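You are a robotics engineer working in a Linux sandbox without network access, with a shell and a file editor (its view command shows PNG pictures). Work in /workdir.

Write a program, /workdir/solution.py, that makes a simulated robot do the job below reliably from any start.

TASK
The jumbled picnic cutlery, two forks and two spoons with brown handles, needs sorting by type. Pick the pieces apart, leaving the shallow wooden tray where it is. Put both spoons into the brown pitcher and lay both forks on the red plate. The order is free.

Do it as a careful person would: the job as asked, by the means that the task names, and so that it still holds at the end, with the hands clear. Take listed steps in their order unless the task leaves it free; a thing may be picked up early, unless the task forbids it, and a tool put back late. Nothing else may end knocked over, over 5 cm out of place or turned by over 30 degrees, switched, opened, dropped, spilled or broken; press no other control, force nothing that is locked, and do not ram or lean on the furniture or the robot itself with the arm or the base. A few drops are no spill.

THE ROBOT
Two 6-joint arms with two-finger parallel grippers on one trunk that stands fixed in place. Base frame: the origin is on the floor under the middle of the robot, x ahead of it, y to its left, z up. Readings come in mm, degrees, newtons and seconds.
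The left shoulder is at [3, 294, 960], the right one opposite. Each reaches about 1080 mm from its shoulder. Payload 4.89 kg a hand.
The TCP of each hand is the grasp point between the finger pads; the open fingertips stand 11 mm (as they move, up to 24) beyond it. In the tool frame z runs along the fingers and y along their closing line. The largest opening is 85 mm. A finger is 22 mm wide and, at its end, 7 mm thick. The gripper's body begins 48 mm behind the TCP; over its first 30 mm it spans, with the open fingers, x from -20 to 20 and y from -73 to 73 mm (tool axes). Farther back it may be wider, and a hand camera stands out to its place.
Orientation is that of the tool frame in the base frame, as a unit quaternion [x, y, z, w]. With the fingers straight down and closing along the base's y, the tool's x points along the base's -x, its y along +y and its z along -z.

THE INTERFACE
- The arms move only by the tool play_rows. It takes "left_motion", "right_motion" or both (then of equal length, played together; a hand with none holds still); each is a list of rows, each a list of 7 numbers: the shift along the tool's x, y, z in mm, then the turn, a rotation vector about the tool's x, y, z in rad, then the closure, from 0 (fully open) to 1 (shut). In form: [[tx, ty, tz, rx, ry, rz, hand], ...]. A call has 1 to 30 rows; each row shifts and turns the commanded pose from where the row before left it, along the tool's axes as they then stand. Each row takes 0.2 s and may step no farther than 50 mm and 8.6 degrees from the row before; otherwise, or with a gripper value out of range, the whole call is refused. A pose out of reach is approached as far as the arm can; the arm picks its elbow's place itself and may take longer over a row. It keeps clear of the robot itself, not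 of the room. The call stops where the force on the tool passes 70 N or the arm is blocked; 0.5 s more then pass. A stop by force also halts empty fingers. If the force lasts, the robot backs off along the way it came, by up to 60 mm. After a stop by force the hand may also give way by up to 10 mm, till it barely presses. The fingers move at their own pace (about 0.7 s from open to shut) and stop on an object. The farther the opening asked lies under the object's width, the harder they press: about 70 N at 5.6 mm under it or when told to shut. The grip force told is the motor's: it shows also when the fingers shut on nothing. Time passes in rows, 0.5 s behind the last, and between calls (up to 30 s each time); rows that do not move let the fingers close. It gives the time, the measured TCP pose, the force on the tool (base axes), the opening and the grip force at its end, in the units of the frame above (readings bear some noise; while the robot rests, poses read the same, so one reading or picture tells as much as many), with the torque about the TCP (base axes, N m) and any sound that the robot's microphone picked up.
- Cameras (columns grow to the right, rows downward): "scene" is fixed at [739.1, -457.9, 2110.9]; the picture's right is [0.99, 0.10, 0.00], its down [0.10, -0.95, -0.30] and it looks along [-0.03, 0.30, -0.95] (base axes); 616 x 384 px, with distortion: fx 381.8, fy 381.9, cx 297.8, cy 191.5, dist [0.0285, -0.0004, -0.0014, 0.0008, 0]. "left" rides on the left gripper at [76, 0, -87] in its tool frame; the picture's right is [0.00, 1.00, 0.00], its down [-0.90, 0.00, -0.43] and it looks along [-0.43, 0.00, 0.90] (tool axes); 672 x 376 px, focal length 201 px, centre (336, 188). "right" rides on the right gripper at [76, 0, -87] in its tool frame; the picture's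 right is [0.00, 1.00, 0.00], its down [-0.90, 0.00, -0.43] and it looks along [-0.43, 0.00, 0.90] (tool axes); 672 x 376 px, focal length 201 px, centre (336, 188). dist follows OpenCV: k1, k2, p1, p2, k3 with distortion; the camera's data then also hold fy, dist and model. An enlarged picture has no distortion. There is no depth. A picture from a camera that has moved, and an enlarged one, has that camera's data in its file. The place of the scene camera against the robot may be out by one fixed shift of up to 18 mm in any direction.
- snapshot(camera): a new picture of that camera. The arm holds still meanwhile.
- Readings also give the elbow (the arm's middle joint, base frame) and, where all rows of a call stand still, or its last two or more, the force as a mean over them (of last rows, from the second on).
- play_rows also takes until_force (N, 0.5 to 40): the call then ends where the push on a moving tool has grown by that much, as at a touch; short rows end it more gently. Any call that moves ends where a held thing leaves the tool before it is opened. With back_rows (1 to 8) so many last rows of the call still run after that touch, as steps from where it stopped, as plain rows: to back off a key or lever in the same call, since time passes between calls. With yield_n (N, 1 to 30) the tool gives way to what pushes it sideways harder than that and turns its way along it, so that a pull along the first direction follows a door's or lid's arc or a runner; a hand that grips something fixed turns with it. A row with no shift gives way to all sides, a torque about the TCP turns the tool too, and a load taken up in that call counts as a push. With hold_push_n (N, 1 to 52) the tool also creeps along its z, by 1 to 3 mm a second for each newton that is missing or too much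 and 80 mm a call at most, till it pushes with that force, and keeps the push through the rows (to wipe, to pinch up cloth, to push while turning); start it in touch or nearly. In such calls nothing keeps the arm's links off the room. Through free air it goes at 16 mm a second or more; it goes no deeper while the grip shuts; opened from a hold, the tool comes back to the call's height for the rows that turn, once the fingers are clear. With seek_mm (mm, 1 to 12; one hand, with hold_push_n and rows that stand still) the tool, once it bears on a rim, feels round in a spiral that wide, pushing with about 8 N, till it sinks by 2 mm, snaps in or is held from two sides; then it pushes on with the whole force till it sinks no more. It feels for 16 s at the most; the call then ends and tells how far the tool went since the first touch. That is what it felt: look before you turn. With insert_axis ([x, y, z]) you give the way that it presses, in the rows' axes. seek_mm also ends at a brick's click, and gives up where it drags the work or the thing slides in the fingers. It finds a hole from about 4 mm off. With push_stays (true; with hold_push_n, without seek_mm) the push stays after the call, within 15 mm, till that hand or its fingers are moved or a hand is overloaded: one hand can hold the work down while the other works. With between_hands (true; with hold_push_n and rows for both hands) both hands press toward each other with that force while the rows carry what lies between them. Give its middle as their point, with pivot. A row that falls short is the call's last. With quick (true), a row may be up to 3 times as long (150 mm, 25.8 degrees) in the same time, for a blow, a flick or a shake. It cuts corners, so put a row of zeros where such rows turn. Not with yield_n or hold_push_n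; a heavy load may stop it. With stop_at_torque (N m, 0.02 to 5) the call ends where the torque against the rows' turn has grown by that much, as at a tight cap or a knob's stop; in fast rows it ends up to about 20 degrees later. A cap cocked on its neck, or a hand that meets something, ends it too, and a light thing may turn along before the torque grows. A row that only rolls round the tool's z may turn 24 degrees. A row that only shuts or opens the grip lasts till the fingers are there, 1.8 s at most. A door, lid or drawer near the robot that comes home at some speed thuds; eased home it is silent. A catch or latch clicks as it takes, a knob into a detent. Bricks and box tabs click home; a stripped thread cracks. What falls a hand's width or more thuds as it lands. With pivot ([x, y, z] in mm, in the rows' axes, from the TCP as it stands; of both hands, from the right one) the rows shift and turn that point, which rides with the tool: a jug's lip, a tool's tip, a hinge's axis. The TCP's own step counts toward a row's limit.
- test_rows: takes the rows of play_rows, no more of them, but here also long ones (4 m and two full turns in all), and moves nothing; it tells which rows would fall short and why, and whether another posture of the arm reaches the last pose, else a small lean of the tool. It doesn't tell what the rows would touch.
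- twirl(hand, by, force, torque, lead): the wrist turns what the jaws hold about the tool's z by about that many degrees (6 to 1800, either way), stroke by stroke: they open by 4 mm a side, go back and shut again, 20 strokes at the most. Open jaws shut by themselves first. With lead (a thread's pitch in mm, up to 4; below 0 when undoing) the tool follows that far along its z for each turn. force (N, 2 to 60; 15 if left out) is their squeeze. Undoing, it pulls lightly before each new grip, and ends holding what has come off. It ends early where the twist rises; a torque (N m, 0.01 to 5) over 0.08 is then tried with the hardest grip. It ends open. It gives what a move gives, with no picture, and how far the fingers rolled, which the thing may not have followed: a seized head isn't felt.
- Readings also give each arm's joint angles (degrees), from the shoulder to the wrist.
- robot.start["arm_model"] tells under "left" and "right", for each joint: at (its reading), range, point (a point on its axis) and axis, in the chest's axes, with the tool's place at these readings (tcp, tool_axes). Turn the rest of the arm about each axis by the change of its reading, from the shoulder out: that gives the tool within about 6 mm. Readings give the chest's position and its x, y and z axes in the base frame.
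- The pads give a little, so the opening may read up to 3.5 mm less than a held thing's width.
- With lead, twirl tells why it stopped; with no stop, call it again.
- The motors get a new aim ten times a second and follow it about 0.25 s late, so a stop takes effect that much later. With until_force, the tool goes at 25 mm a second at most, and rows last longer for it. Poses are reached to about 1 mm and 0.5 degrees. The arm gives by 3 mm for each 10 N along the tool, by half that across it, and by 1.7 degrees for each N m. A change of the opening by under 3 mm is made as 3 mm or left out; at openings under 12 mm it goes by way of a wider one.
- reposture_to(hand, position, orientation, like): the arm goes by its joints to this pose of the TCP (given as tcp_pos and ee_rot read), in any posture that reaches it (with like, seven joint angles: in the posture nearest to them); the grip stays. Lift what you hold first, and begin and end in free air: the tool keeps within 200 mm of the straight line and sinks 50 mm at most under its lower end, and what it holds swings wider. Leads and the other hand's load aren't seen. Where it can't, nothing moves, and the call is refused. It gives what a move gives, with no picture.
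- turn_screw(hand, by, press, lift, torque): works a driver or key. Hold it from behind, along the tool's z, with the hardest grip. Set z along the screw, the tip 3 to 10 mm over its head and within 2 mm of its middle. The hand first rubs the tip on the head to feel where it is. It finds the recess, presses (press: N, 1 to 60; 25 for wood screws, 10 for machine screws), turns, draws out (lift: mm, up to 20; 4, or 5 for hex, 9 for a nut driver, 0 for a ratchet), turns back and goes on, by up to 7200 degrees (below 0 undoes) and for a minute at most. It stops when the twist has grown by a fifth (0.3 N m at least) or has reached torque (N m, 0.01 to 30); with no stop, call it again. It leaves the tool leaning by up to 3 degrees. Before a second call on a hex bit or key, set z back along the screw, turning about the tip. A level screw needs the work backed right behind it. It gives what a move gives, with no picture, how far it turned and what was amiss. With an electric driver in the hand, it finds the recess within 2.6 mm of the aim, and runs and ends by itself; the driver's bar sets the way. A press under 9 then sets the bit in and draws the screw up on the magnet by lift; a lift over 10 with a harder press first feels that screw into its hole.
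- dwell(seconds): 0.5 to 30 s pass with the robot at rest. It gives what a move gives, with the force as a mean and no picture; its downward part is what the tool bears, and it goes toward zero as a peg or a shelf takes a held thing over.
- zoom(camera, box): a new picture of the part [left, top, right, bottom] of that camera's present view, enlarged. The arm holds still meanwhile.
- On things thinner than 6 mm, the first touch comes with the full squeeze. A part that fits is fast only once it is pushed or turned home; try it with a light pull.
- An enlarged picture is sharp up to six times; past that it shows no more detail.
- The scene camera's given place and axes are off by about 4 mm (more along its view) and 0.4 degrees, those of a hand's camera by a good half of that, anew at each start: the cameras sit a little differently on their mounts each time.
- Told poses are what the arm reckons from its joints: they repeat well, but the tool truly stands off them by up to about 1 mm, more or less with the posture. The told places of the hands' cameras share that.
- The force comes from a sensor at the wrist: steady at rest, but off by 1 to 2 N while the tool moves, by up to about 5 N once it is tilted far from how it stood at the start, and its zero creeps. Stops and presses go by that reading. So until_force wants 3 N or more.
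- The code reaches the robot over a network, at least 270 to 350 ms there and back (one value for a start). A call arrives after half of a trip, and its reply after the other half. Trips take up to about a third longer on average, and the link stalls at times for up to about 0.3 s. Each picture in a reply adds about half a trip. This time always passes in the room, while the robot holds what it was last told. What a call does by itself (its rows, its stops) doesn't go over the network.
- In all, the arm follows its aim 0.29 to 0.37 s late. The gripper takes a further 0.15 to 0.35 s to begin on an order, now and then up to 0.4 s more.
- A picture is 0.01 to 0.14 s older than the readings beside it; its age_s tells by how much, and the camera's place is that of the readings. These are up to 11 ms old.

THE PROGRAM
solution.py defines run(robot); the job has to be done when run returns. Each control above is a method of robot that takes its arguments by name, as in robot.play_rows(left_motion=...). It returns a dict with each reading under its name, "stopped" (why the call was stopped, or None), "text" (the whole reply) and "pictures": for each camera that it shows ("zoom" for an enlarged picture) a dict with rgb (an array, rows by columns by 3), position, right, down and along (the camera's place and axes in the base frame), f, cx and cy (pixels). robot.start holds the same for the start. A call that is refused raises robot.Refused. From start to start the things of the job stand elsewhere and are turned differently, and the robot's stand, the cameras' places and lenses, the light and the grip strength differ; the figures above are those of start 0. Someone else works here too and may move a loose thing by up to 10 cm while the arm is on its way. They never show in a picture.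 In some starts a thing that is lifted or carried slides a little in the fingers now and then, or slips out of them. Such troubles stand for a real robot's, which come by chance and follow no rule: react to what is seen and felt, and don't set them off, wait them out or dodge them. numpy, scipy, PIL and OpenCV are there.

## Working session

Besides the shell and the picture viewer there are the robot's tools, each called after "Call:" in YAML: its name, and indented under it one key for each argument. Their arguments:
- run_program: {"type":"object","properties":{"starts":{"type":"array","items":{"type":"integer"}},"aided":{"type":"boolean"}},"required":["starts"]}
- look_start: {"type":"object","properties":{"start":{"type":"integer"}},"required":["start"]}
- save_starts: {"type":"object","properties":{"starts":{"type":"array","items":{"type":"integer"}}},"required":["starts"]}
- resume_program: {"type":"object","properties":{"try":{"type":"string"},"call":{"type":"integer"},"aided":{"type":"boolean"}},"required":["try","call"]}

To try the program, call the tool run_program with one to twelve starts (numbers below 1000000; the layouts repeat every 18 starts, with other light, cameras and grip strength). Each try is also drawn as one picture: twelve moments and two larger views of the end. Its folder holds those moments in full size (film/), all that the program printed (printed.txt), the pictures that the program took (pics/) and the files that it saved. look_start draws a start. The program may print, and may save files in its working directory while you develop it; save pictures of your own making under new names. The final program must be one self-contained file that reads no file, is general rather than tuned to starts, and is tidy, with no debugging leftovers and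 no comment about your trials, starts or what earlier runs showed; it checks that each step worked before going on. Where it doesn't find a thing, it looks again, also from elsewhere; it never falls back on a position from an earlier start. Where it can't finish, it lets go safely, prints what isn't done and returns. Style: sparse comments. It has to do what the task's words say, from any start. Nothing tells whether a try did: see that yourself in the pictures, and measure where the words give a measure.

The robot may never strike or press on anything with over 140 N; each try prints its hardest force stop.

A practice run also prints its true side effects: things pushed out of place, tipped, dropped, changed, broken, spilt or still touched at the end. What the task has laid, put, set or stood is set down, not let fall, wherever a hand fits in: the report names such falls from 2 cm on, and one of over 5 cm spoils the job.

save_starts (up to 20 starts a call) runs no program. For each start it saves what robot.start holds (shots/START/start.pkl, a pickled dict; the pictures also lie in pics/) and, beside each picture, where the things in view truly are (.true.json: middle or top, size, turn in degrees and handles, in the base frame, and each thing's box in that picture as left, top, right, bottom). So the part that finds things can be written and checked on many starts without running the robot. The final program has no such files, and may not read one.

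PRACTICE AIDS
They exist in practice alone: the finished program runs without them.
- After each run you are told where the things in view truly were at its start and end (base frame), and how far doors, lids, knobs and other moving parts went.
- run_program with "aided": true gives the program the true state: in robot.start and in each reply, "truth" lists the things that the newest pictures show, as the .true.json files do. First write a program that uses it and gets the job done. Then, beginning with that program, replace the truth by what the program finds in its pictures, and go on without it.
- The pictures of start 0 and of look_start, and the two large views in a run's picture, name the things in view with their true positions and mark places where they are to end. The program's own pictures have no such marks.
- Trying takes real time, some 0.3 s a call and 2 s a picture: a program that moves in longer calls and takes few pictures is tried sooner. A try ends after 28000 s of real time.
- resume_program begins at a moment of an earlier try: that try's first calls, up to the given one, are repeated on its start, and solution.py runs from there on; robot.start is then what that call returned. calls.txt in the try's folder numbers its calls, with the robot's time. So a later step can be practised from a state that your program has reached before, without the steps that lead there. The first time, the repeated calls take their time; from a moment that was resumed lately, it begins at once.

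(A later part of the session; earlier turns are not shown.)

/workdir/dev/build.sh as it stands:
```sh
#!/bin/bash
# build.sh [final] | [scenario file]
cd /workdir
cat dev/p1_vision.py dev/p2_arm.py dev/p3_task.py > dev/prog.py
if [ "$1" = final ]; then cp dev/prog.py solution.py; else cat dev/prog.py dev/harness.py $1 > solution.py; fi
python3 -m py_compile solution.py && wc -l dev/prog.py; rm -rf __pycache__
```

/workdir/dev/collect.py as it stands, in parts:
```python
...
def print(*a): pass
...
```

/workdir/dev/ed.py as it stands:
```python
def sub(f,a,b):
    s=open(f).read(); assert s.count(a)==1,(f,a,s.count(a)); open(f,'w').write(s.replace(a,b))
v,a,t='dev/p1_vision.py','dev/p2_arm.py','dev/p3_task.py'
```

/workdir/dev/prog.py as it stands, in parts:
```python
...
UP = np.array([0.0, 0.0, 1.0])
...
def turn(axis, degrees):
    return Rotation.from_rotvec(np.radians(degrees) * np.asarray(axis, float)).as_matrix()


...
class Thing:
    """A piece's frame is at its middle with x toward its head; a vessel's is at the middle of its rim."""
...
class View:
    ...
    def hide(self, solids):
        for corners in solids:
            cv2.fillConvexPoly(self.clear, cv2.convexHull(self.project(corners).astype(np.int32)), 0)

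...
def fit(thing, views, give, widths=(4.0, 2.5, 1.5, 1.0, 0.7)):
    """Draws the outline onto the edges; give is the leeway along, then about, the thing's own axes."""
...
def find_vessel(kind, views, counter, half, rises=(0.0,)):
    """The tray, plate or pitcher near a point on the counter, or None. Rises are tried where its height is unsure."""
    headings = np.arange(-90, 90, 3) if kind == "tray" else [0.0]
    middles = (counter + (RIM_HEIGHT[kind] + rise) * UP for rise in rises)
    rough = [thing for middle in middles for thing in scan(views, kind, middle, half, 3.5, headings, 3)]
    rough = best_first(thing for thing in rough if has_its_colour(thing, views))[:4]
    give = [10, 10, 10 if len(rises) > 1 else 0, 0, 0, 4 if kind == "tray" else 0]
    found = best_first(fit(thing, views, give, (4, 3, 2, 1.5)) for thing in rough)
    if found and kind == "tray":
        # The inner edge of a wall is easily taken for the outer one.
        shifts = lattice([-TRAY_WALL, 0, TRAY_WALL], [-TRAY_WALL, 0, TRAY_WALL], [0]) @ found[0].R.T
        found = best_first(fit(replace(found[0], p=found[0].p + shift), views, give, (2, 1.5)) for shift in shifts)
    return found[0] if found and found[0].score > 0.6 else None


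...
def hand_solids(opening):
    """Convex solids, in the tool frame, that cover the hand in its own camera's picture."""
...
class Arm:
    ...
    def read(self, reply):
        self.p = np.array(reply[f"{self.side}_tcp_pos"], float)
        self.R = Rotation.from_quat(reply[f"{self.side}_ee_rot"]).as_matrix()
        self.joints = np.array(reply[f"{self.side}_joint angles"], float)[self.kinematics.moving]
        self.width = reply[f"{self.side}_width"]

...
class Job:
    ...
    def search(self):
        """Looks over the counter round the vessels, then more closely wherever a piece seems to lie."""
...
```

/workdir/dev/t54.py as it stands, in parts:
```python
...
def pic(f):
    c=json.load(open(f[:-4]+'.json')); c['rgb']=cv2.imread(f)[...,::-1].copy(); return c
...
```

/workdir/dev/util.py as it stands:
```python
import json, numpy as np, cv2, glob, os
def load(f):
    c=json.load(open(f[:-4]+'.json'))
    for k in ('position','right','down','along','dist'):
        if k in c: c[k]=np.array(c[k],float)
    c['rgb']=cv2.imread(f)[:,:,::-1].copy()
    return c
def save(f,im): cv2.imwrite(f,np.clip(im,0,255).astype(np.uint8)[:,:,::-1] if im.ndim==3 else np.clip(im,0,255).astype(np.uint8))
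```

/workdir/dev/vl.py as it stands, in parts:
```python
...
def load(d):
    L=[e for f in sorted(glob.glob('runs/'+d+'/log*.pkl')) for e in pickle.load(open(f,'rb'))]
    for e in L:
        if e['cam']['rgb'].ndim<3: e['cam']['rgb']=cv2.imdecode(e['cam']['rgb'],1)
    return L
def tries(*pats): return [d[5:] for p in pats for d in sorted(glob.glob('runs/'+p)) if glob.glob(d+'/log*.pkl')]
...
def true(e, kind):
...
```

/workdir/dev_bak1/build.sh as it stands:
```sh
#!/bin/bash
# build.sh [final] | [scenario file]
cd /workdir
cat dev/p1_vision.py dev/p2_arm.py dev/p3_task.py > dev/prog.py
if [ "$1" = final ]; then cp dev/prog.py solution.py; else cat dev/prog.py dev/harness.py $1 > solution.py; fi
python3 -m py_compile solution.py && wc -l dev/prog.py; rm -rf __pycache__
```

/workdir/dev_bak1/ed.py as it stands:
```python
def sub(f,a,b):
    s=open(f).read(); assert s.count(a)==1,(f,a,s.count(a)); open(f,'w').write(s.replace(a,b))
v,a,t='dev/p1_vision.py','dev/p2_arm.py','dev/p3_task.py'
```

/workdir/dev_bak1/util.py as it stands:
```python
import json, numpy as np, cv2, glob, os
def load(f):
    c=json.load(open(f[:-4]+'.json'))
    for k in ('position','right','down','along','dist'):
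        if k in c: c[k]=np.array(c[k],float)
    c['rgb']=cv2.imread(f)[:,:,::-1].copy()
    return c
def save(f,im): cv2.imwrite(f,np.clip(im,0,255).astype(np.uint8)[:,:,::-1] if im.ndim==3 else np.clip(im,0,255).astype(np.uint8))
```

```bash
cd /workdir && cat > dev/t55.py <<'E'
import sys; sys.path.insert(0,'dev')
from t54 import *
L=pickle.load(open('runs/021_start3603/log00.pkl','rb')); d='runs/020_start3603'
def view(n,side,width):
    e=L[side]; c0=e['cam']; A0=np.array([c0[k] for k in('right','down','along')]); v=View(pic(glob.glob(f'{d}/pics/{n:03d}_*.png')[0]))
    R=v.axes.T@A0@e['R']; p=v.position-R@((np.array(c0['position'])-e['p'])@e['R']); v.position-=R@e['errors'][0]; v.hide(p+s@R.T for s in hand_solids(width)); return v
if __name__=='__main__':
  counter=885.4; tray=Thing('tray',np.array([754.2,27.5,912.4]),turn(UP,3))
  for side,a,b,c,e in ((0,10,12,15,19),(0,76,79,81,85),(0,117,119,126,129),(1,136,138,140,144),(1,151,153,155,158),(1,184,186,188,191),(1,198,200,202,206)):
    tray=find_vessel('tray',[view(a,side,85),view(b,side,85)],np.r_[tray.p[:2],counter],(125,125)); print('inspect',tray.p,'%.2f'%tray.score,end=' ')
    side=1 if c>120 else 0; vs=[view(c,side,85),view(e,side,30)]
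    tray=fit(tray,vs,[3,3,1,0,0,.5],(2.5,1.5,1,.7)); counter=tray.p[2]-27; print('measure',tray.p,'%.2f'%tray.score,counter)
E
python3 dev/t55.py
```

```text
inspect [758.5  29.7 912.4] 0.84 measure [756.5  30.1 916.5] 0.62 889.4505024247966
inspect [753.5  29.  916.5] 0.88 measure [753.5  29.4 918.5] 0.59 891.4809558734489
inspect [752.7  28.8 918.5] 0.89 measure [752.6  29.9 918. ] 0.56 890.964189079285
inspect [751.8  30.6 918. ] 0.89 measure [751.9  29.8 918.5] 0.56 891.4996741407914
inspect [751.8  30.7 918.5] 0.88 measure [751.9  29.9 918.5] 0.56 891.5212581567428
inspect [751.6  30.6 918.5] 0.88 measure [751.6  29.7 918.4] 0.56 891.3863811595678
inspect [751.9  30.6 918.4] 0.88 measure [751.9  29.9 917.9] 0.56 890.929046860752
```

```bash
cd /workdir && cat > dev/t56.py <<'E'
import sys; sys.path.insert(0,'dev')
from t55 import *
import t55
for dd in ('runs/020_start3603','runs/021_start3603'):
    print(dd)
    for f in sorted(glob.glob(dd+'/pics/*.png'))[3:(62 if '020' in dd else 44)]:
        n=int(f.split('/')[-1][:3]); c=json.load(open(f[:-4]+'.json')); side=1 if (n>120 if '020' in dd else n>100) or n==5 else 0
        e=L[side]; c0=e['cam']; A0=np.array([c0[k] for k in('right','down','along')]); R=np.array([c[k] for k in('right','down','along')]).T@A0@e['R']
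        p=np.array(c['position'])-R@((np.array(c0['position'])-e['p'])@e['R']); print('%d%s%s'%(n,f.split('_')[-1][0],p.round().astype(int)),end=' ')
    print()
E
python3 dev/t56.py | tr -s ' '
```

```text
runs/020_start3603
4l[ 650 201 1330] 5r[ 651 -199 1330] 10z[ 625 81 1101] 12z[ 621 -18 1101] 15z[ 711 -87 1040] 19z[687 -43 969] 26z[ 688 -42 1008] 32z[ 774 247 1268] 33l[ 774 247 1268] 37l[ 906 235 1181] 39l[ 904 236 1136] 42l[ 904 237 1096] 50z[ 885 191 1201] 52z[ 885 191 1201] 56z[ 775 294 1268] 57l[ 775 294 1268] 61l[ 907 280 1180] 63l[ 907 281 1136] 66l[ 906 280 1096] 74z[ 885 188 1201] 76z[ 629 81 1101] 79z[ 627 -18 1100] 81z[ 702 -20 1036] 85z[679 24 965] 92z[ 684 27 1011] 97z[ 783 293 1267] 98l[ 783 293 1267] 102l[ 909 281 1180] 104l[ 908 280 1134] 107l[ 908 281 1094] 114z[ 884 186 1201] 117z[ 621 80 1102] 119z[ 618 -19 1100] 126z[ 725 13 1022] 129z[722 62 952] 136z[ 615 67 1095] 138z[ 624 -31 1096] 140z[ 729 -55 1019] 144z[726 -6 950] 151z[ 616 68 1095] 153z[ 624 -32 1096] 155z[ 724 -56 1018] 158z[721 -6 949] 166z[719 -7 997] 169z[ 812 -284 992] 170r[ 812 -284 992] 175r[ 822 -281 932] 179z[ 752 -177 1096] 181z[ 722 -273 1094] 184z[ 615 68 1094] 186z[ 624 -31 1095] 188z[ 718 15 1017] 191z[716 66 947] 198z[ 616 68 1095] 200z[ 624 -32 1095] 202z[ 730 14 1021] 206z[727 65 952] 212z[ 615 72 1097] 214z[ 624 -27 1097] 
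runs/021_start3603
4l[ 650 201 1330] 5r[ 651 -199 1330] 10z[ 625 80 1103] 12z[ 622 -18 1102] 15z[ 710 -87 1038] 19z[687 -42 968] 26z[ 687 -42 1012] 32z[ 771 247 1268] 33l[ 771 247 1268] 37l[ 892 239 1186] 39l[ 892 237 1142] 42l[ 893 238 1101] 51z[ 878 191 1207] 53z[ 626 82 1107] 56z[ 623 -17 1106] 59z[ 702 -19 1035] 63z[678 25 965] 70z[ 677 24 1007] 75z[ 771 304 1281] 76l[ 771 304 1281] 80l[ 897 296 1197] 83l[ 896 297 1151] 85l[ 897 297 1111] 93z[ 873 191 1210] 96z[ 623 82 1108] 98z[ 620 -18 1107] 105z[ 729 -58 1028] 109z[727 -9 958] 117z[725 -6 998] 120z[ 821 -285 1004] 121r[ 821 -285 1004] 126r[ 817 -281 935] 130z[ 738 -180 1107] 132z[ 708 -276 1107] 135z[ 618 69 1106] 137z[ 626 -32 1107] 139z[ 724 16 1029] 143z[722 66 958] 147z[ 616 69 1107] 149z[ 625 -30 1108] 152z[ 691 -31 1028] 
```

```bash
cd /workdir && cat dev/vl.py | head -40; cat > dev/t57.py <<'E'
exec(open('dev/vl.py').read())
for d in tries(*sys.argv[1:]):
    L=load(d); vs=[view(L[2]),view(L[3])]; i=int(d.split('start')[1])%18
    z=[t['foot_top_z'][0] for f in glob.glob(f'shots/{i}/pics/*.true.json') for D in [json.load(open(f))] for t in (D if isinstance(D,list) else D['things']) if 'plate' in t['name']][0]
    m=re.search(r'find_vessel tray tray\[([^]]*)\]',open('runs/'+d+'/out.txt').read()); p=np.array(m[1].split(),float); out=[d,'survey %+.1f'%(p[2]-27-z)]
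    for rises in ((-6,6),):
        t0=time.time()
        for e in (-18,-9,0,9,18):
            tr=find_vessel('tray',vs,np.r_[p[:2],z+e],(125,125),rises); out.append('%+.1f(%.2f)'%(tr.p[2]-27-z,tr.score) if tr else 'None')
        out.append('%.1fs |'%((time.time()-t0)/5))
    print(*out,flush=True)
E
(timeout 560 python3 dev/t57.py '015*' '021*' > /tmp/b.txt 2>&1 &); timeout 560 python3 dev/t57.py '012*' '016_start13' '016_start17'; sleep 8; cat /tmp/b.txt
```

```text
import sys, pickle, glob, time, re; sys.path.insert(0,'dev')
from prog import *
import prog
from util import save
np.set_printoptions(suppress=True, precision=2, linewidth=200)
def load(d):
    L=[e for f in sorted(glob.glob('runs/'+d+'/log*.pkl')) for e in pickle.load(open(f,'rb'))]
    for e in L:
        if e['cam']['rgb'].ndim<3: e['cam']['rgb']=cv2.imdecode(e['cam']['rgb'],1)
    return L
def tries(*pats): return [d[5:] for p in pats for d in sorted(glob.glob('runs/'+p)) if glob.glob(d+'/log*.pkl')]
def view(e):
    v=View(e['cam']); v.position=e['fixed']; v.clear=np.unpackbits(e['clear']).reshape(v.clear.shape).astype(np.float32); return v
def true(e, kind):
    out=[]
    for t in e['truth'] or []:
        if kind not in t['name']: continue
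        p=np.array(t['centre']); R=turn(UP,t['yaw'])
        if kind in('spoon','fork'): R=R@turn([0,1,0],t['tilt'])
        if kind=='pitcher': p=p-32*toward(t['yaw']); p[2]=t['foot_top_z'][0]+185
        if kind=='plate': p[2]=t['foot_top_z'][0]+18
        out.append(Thing(kind,p,R))
    return out
def draw(v, things=(), sc=1.0, mask=True):
    im=v.rgb.copy()
    if mask: im[...,2]+=70*(1-v.clear)
    im=cv2.resize(np.clip(im,0,255),None,fx=sc,fy=sc,interpolation=cv2.INTER_AREA if sc<1 else cv2.INTER_CUBIC)
    for t in things:
        for u in v.project(silhouette(t,v)[0])*sc: cv2.rectangle(im,tuple(u.astype(int)),tuple(u.astype(int)+(sc>1)),(0,255,0) if t.kind!='fork' else (0,255,255),-1)
    return im
def mont(f, ims, cols):
    h=max(i.shape[0] for i in ims); w=max(i.shape[1] for i in ims)
    W=np.zeros((h*((len(ims)+cols-1)//cols),w*cols,3))
    for k,i in enumerate(ims): W[k//cols*h:k//cols*h+i.shape[0],k%cols*w:k%cols*w+i.shape[1]]=i
    save(f,W)
def pitch(t): return -np.degrees(np.arcsin(t.R[2,0]))
def droop_of(t): return np.degrees(np.arctan2(t.R[0,0],t.R[2,0]))
def true_load(e):
    k,p0,R0=e['load']; best=None
    for t in e['truth'] or []:
Traceback (most recent call last):
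  File "/workdir/dev/t57.py", line 4, in <module>
    z=[t['foot_top_z'][0] for f in glob.glob(f'shots/{i}/pics/*.true.json') for D in [json.load(open(f))] for t in (D if isinstance(D,list) else D['things']) if 'plate' in t['name']][0]
                                                                                      ^^^^
NameError: name 'json' is not defined. Did you forget to import 'json'?Traceback (most recent call last):
  File "/workdir/dev/t57.py", line 4, in <module>
    z=[t['foot_top_z'][0] for f in glob.glob(f'shots/{i}/pics/*.true.json') for D in [json.load(open(f))] for t in (D if isinstance(D,list) else D['things']) if 'plate' in t['name']][0]
                                                                                      ^^^^
NameError: name 'json' is not defined. Did you forget to import 'json'?
```

```bash
cd /workdir && sed -i '1a import json' dev/t57.py; (timeout 560 python3 dev/t57.py '015*' '021*' > /tmp/b.txt 2>&1 &); timeout 560 python3 dev/t57.py '012*' '016_start13' '016_start17'; sleep 8; cat /tmp/b.txt
```

```text
012_start0 survey -1.1 -9.5(0.83) +1.4(0.86) +1.4(0.86) +1.4(0.86) +1.4(0.86) 0.3s |
012_start1 survey +1.7 -9.0(0.87) +1.3(0.94) +1.3(0.94) +1.3(0.94) +1.3(0.94) 0.3s |
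012_start10 survey -2.2 -8.7(0.83) -0.3(0.87) -0.3(0.87) -0.3(0.87) -0.3(0.87) 0.3s |
012_start12 survey -1.2 -9.4(0.89) -9.4(0.89) -9.4(0.89) +0.3(0.92) +0.3(0.92) 0.3s |
012_start15 survey -1.6 -7.5(0.81) +1.0(0.92) +1.0(0.92) +1.0(0.92) +1.0(0.92) 0.3s |
012_start2 survey -2.0 -9.4(0.86) +0.4(0.89) -9.4(0.86) +0.4(0.89) +0.4(0.89) 0.3s |
012_start3 survey -2.4 -20.7(0.83) +2.0(0.89) +2.0(0.89) +2.0(0.89) +2.0(0.89) 0.3s |
012_start5 survey +1.2 -9.7(0.82) -12.5(0.85) -9.7(0.82) +0.6(0.90) +0.6(0.90) 0.3s |
012_start6 survey -2.1 -8.3(0.82) -6.2(0.84) -8.6(0.82) +1.9(0.90) +1.9(0.90) 0.3s |
012_start7 survey -3.9 -21.5(0.80) +0.5(0.89) -7.4(0.82) +0.5(0.89) +0.5(0.89) 0.3s |
012_start8 survey +0.1 -18.3(0.83) +0.2(0.89) -9.8(0.84) +0.2(0.89) +0.2(0.89) 0.3s |
012_start9 survey -2.0 -8.6(0.86) +1.1(0.90) +1.1(0.90) +1.1(0.90) +1.1(0.90) 0.3s |
016_start13 survey -1.2 -10.0(0.89) -10.0(0.89) -0.5(0.88) -0.5(0.88) -0.5(0.88) 0.3s |
016_start17 survey +1.1 -15.6(0.79) -15.5(0.79) -6.1(0.80) +2.2(0.86) +2.2(0.86) 0.3s |
015_start18 survey +0.9 -0.7(0.84) -7.2(0.82) -4.4(0.83) +2.3(0.89) +2.3(0.89) 0.3s |
015_start19 survey -1.9 -8.6(0.85) +0.3(0.91) -7.3(0.83) +0.3(0.91) +0.3(0.91) 0.3s |
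015_start20 survey -1.6 -17.5(0.84) +1.5(0.88) +1.5(0.88) +1.5(0.88) +1.5(0.88) 0.3s |
015_start21 survey -1.4 -22.3(0.83) -0.3(0.90) -0.3(0.90) -0.3(0.90) -0.3(0.90) 0.3s |
015_start22 survey -2.1 -10.5(0.86) -0.5(0.92) -0.5(0.92) -0.5(0.92) -0.5(0.92) 0.3s |
015_start23 survey -2.5 -8.3(0.78) -8.3(0.78) +2.2(0.89) +2.2(0.89) +2.2(0.89) 0.3s |
015_start26 survey -0.9 -11.0(0.86) +0.6(0.86) +0.6(0.86) +0.6(0.86) +0.6(0.86) 0.3s |
015_start29 survey -0.5 -17.6(0.83) -7.9(0.81) -7.2(0.82) +1.1(0.89) +1.1(0.89) 0.3s |
015_start31 survey -0.3 -19.5(0.81) +1.1(0.85) +1.1(0.85) +1.1(0.85) +1.1(0.85) 0.3s |
015_start32 survey -2.3 -9.1(0.85) +1.0(0.89) -9.0(0.85) +1.0(0.89) +1.0(0.89) 0.3s |
015_start34 survey +0.6 -22.4(0.80) -0.6(0.87) -10.0(0.80) -0.6(0.87) -0.6(0.87) 0.3s |
015_start35 survey +0.5 -8.8(0.85) -8.9(0.85) -8.8(0.85) +1.6(0.87) +1.6(0.87) 0.3s |
021_start3603 survey -5.6 -17.6(0.85) +1.4(0.89) -9.0(0.80) +1.4(0.89) +1.4(0.89) 0.3s |
```

```bash
cd /workdir && python3 - <<'E'
exec(open('dev/ed.py').read())
sub(v,"10 if len(rises) > 1 else 0","10 if any(rises) else 0")
s=open('dev/t57.py').read()
s=s.replace("((-6,6),)","((12,),)").replace("(-18,-9,0,9,18)","(-12,-9,-6,-3,0,4,8,14,20)").replace("'%+.1f(%.2f)'%(tr.p[2]-27-z,tr.score)","'%+.0f'%(tr.p[2]-27-z)")
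open('dev/t57.py','w').write(s)
E
dev/build.sh; (timeout 560 python3 dev/t57.py '015*' '021*' > /tmp/b.txt 2>&1 &); timeout 560 python3 dev/t57.py '012*' '016_start13' '016_start17' '016_start4'; sleep 5; cat /tmp/b.txt
```

```text
1373 dev/prog.py
012_start0 survey -1.1 +1 +1 +1 +1 +1 +1 +1 +1 +17 0.4s |
012_start1 survey +1.7 +1 +1 +1 +1 +1 +1 +1 +12 +12 0.4s |
012_start10 survey -2.2 -0 -0 -0 -0 -0 -0 -0 +8 +18 0.4s |
012_start12 survey -1.2 +0 +0 +0 -9 +0 +0 +0 +0 +7 0.4s |
012_start15 survey -1.6 +1 +1 +1 +1 +1 +1 +1 +12 +12 0.4s |
012_start2 survey -2.0 +0 +0 +0 +0 +0 +0 +0 +0 +18 0.4s |
012_start3 survey -2.4 +2 +2 +2 +2 +2 +2 +2 +2 +8 0.4s |
012_start5 survey +1.2 +1 +1 +1 +1 +1 +1 +1 +5 None 0.4s |
012_start6 survey -2.1 +2 +2 +2 +2 +2 +2 +2 +11 +11 0.4s |
012_start7 survey -3.9 +1 +1 +1 +1 +1 +1 +1 +19 +30 0.4s |
012_start8 survey +0.1 +0 +0 +0 +0 +0 +0 +0 +8 +9 0.4s |
012_start9 survey -2.0 +1 +1 +1 +1 +1 +1 +1 +1 +8 0.4s |
016_start13 survey -1.2 -0 -0 -0 -0 -0 -0 -0 +18 +18 0.4s |
016_start17 survey +1.1 +2 +2 +2 +2 +2 +2 +2 +2 +21 0.4s |
016_start4 survey +0.3 +2 +2 +2 +2 +2 +2 +2 +2 +11 0.4s |
015_start18 survey +0.9 +2 +2 -4 +2 +2 +2 +2 +2 +7 0.4s |
015_start19 survey -1.9 +0 +0 +0 +0 +0 +0 +0 +0 +11 0.4s |
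015_start20 survey -1.6 +1 +1 +1 +1 +1 +1 +1 +11 None 0.4s |
015_start21 survey -1.4 -0 -0 -0 -0 -0 -0 -0 +8 +8 0.4s |
015_start22 survey -2.1 -0 -0 -0 -0 -0 -0 -0 -0 +10 0.4s |
015_start23 survey -2.5 +2 +2 +2 +2 +2 +2 +2 +9 None 0.4s |
015_start26 survey -0.9 +1 +1 +1 +1 +1 +1 +1 +1 +18 0.4s |
015_start29 survey -0.5 +1 +1 +1 +1 +1 +1 +1 +1 +9 0.4s |
015_start31 survey -0.3 +1 +1 +1 +1 +1 +1 +1 +1 +10 0.4s |
015_start32 survey -2.3 +1 +1 +1 +1 +1 +1 +1 +1 +8 0.4s |
015_start34 survey +0.6 -1 -1 -1 -1 -1 -1 -1 +9 +17 0.4s |
015_start35 survey +0.5 -9 +2 +2 +2 +2 +2 +2 +2 +19 0.4s |
021_start3603 survey -5.6 +1 +1 +1 +1 +1 +1 +1 +10 +10 0.4s |
```

```bash
cd /workdir && python3 - <<'E'
s=open('dev/t57.py').read()
s=s.replace("((12,),)","((10,18),(15,))").replace("(-12,-9,-6,-3,0,4,8,14,20)","(-12,-9,-7,-5,-3,-2,-1,0,1,2,4,6)")
open('dev/t57.py','w').write(s)
E
(timeout 560 python3 dev/t57.py '015*' '021*' > /tmp/b.txt 2>&1 &); timeout 560 python3 dev/t57.py '012*' '016_start13' '016_start17' '016_start4'; sleep 5; cat /tmp/b.txt
```

```text
012_start0 survey -1.1 +1 +1 +1 +1 +1 +1 +1 +1 +1 +1 +1 +1 0.7s | +1 +1 +1 +1 +1 +1 +1 +1 +1 +1 +1 +1 0.5s |
012_start1 survey +1.7 +1 +1 +1 +1 +1 +1 +1 +1 +1 +1 +1 +1 0.7s | +1 +1 +1 +1 +1 +1 +1 +1 +1 +1 +1 +1 0.5s |
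012_start10 survey -2.2 -0 -0 -0 -0 -0 -0 -0 -0 -0 -0 -0 -0 0.7s | -0 -0 -0 -0 -0 -0 -0 -0 -0 -0 -0 -0 0.5s |
012_start12 survey -1.2 +0 +0 +0 +0 +0 +0 -9 +0 +0 +0 +0 +0 0.7s | +0 +0 +0 +0 +0 +0 +0 +0 +0 +0 +0 +0 0.5s |
012_start15 survey -1.6 +1 +1 +1 +1 +1 +1 +1 +1 +1 +1 +1 +1 0.7s | +1 +1 +1 +1 +1 +1 +1 +1 +1 +1 +1 +1 0.5s |
012_start2 survey -2.0 +0 +0 +0 +0 +0 +0 +0 +0 +0 +0 +0 +0 0.7s | +0 +0 +0 +0 +0 +0 +0 +0 +0 +0 +0 +0 0.5s |
012_start3 survey -2.4 +2 +2 +2 +2 +2 +2 +2 +2 +2 +2 +2 +2 0.7s | +2 +2 +2 +2 +2 +2 +2 +2 +2 +2 +2 +2 0.5s |
012_start5 survey +1.2 -10 +1 +1 +1 +1 +1 +1 +1 +1 +1 +1 +1 0.6s | +1 +1 +1 +1 +1 +1 +1 +1 +1 +1 +1 +1 0.5s |
012_start6 survey -2.1 -8 +2 +2 +2 +2 +2 +2 +2 +2 +2 +2 +2 0.7s | +2 +2 +2 +2 +2 +2 +2 +2 +2 +2 +2 +2 0.5s |
012_start7 survey -3.9 +1 +1 +1 +1 +1 +1 +1 +1 +1 +1 +1 +1 0.7s | +1 +1 +1 +1 +1 +1 +1 +1 +1 +1 +1 +1 0.5s |
012_start8 survey +0.1 +0 +0 +0 +0 +0 +0 +0 +0 +0 +0 +0 +0 0.7s | +0 +0 +0 +0 +0 +0 +0 +0 +0 +0 +0 +0 0.5s |
012_start9 survey -2.0 +1 +1 +1 +1 +1 +1 +1 +1 +1 +1 +1 +1 0.7s | +1 +1 +1 +1 +1 +1 +1 +1 +1 +1 +1 +1 0.6s |
016_start13 survey -1.2 -0 -0 -0 -0 -0 -0 -0 -0 -0 -0 -0 -0 0.7s | -0 -0 -0 -0 -0 -0 -0 -1 -0 -0 -0 -0 0.5s |
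016_start17 survey +1.1 -6 +2 +2 +2 +2 +2 +2 +2 +2 +2 +2 +2 0.7s | +2 +2 +2 +2 +2 +2 +2 +2 +2 +2 +2 +2 0.5s |
016_start4 survey +0.3 +2 +2 +2 +2 +2 +2 +2 -5 +2 +2 +2 +2 0.7s | +2 +2 +2 -5 +2 +2 +2 +2 +2 +2 +2 +2 0.5s |
015_start18 survey +0.9 -5 +2 +2 +2 +2 +2 +2 +2 +2 +2 +2 +2 0.7s | +2 -4 +2 +2 +2 +2 +2 +2 +2 +2 +2 +2 0.5s |
015_start19 survey -1.9 +0 +0 +0 +0 +0 +0 +0 +0 +0 +0 +0 +0 0.7s | +0 +0 +0 +0 +0 +0 +0 +0 +0 +0 +0 +0 0.6s |
015_start20 survey -1.6 +1 +1 +1 +1 +1 +1 +1 +1 +1 +1 +1 +1 0.7s | +1 +1 +1 +1 +1 +1 +1 +1 +1 +1 +1 +1 0.5s |
015_start21 survey -1.4 -0 -0 -0 -0 -0 -0 -0 -0 -0 -0 -0 -0 0.7s | -0 -0 -0 -0 -0 -0 -0 -0 -0 -0 -0 -0 0.5s |
015_start22 survey -2.1 -0 -0 -0 -10 -0 -0 -0 -0 -0 -0 -0 -0 0.7s | -0 -0 -0 -0 -0 -0 -0 -0 -0 -0 -0 -0 0.5s |
015_start23 survey -2.5 +2 +2 +2 +2 +2 +2 +2 +2 +2 +2 +2 +2 0.7s | +2 +2 +2 +2 +2 +2 +2 +2 +2 +2 +2 +1 0.5s |
015_start26 survey -0.9 +1 +1 +1 +1 +1 +1 +1 +1 +1 +1 +1 +1 0.6s | +1 +1 +1 +1 +1 +1 +1 +1 +1 +1 +1 +1 0.5s |
015_start29 survey -0.5 -7 +1 +1 +1 -8 +1 +1 +1 +1 +1 +1 +1 0.6s | +1 +1 +1 +1 +1 +1 +1 +1 +1 +1 +1 +9 0.5s |
015_start31 survey -0.3 +1 +1 +1 +1 +1 +1 +1 +1 +1 +1 +1 +1 0.7s | +1 +1 +1 +1 +1 +1 +1 +1 +1 +1 +1 +12 0.5s |
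015_start32 survey -2.3 +1 +1 +1 +1 +1 +1 +1 +1 +1 +1 +1 +1 0.7s | +1 +1 +1 +1 +1 +1 +1 +1 +1 +1 +1 +1 0.5s |
015_start34 survey +0.6 -1 -1 -1 -1 -1 -1 -1 -1 -1 -1 -1 -1 0.7s | -1 -1 -1 -1 -1 -1 -1 -1 -1 -1 -1 -1 0.5s |
015_start35 survey +0.5 +2 +2 +2 +2 +2 -9 +2 +2 +2 +2 +2 +2 0.7s | +2 +2 -9 +2 +2 +2 +2 +2 +2 +2 +2 +2 0.5s |
021_start3603 survey -5.6 +1 +1 +1 +1 +1 +1 +1 +1 +1 +1 +1 +1 0.7s | +1 +1 +1 +1 +1 +1 +1 +1 +1 +1 +1 +1 0.5s |
```

```bash
cd /workdir; ls dev | head -100; cat dev/build.sh; cat dev/ed.py; wc -l dev/p*.py solution.py
```

```text
build.sh
cal.pkl
collect.py
cols.pkl
ed.py
ends19.png
harness.py
lib0.py
logm.py
meas.py
mont.py
off.py
p1_vision.py
p2_arm.py
p3_task.py
prog.py
prog_012.py
prog_015.py
prog_016.py
prog_018.py
prog_019.py
reach.py
s_fault.py
s_hand.py
s_trace.py
summ.sh
t1.py
t10.py
t11.py
t12.py
t13.py
t14.py
t15.py
t2.py
t20.py
t21.py
t22.py
t23.py
t24.py
t25.py
t26.py
t27.py
t28.py
t29.py
t3.py
t30.py
t31.py
t32.py
t33.py
t34.py
t35.py
t35b.py
t36.py
t37.py
t38.py
t39.py
t4.py
t40.py
t41.py
t42.py
t43.py
t44.py
t45.py
t46.py
t47.py
t48.py
t49.py
t5.py
t50.py
t51.py
t52.py
t53.py
t54.py
t55.py
t56.py
t57.py
t6.py
t7.py
t8.py
t9.py
util.py
vl.py
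vt.py
x.png
#!/bin/bash
# build.sh [final] | [scenario file]
cd /workdir
cat dev/p1_vision.py dev/p2_arm.py dev/p3_task.py > dev/prog.py
if [ "$1" = final ]; then cp dev/prog.py solution.py; else cat dev/prog.py dev/harness.py $1 > solution.py; fi
python3 -m py_compile solution.py && wc -l dev/prog.py; rm -rf __pycache__
def sub(f,a,b):
    s=open(f).read(); assert s.count(a)==1,(f,a,s.count(a)); open(f,'w').write(s.replace(a,b))
v,a,t='dev/p1_vision.py','dev/p2_arm.py','dev/p3_task.py'
   481 dev/p1_vision.py
   209 dev/p2_arm.py
   683 dev/p3_task.py
  1373 dev/prog.py
  1266 dev/prog_012.py
  1331 dev/prog_015.py
  1346 dev/prog_016.py
  1372 dev/prog_018.py
  1373 dev/prog_019.py
  1457 solution.py
 10891 total
```

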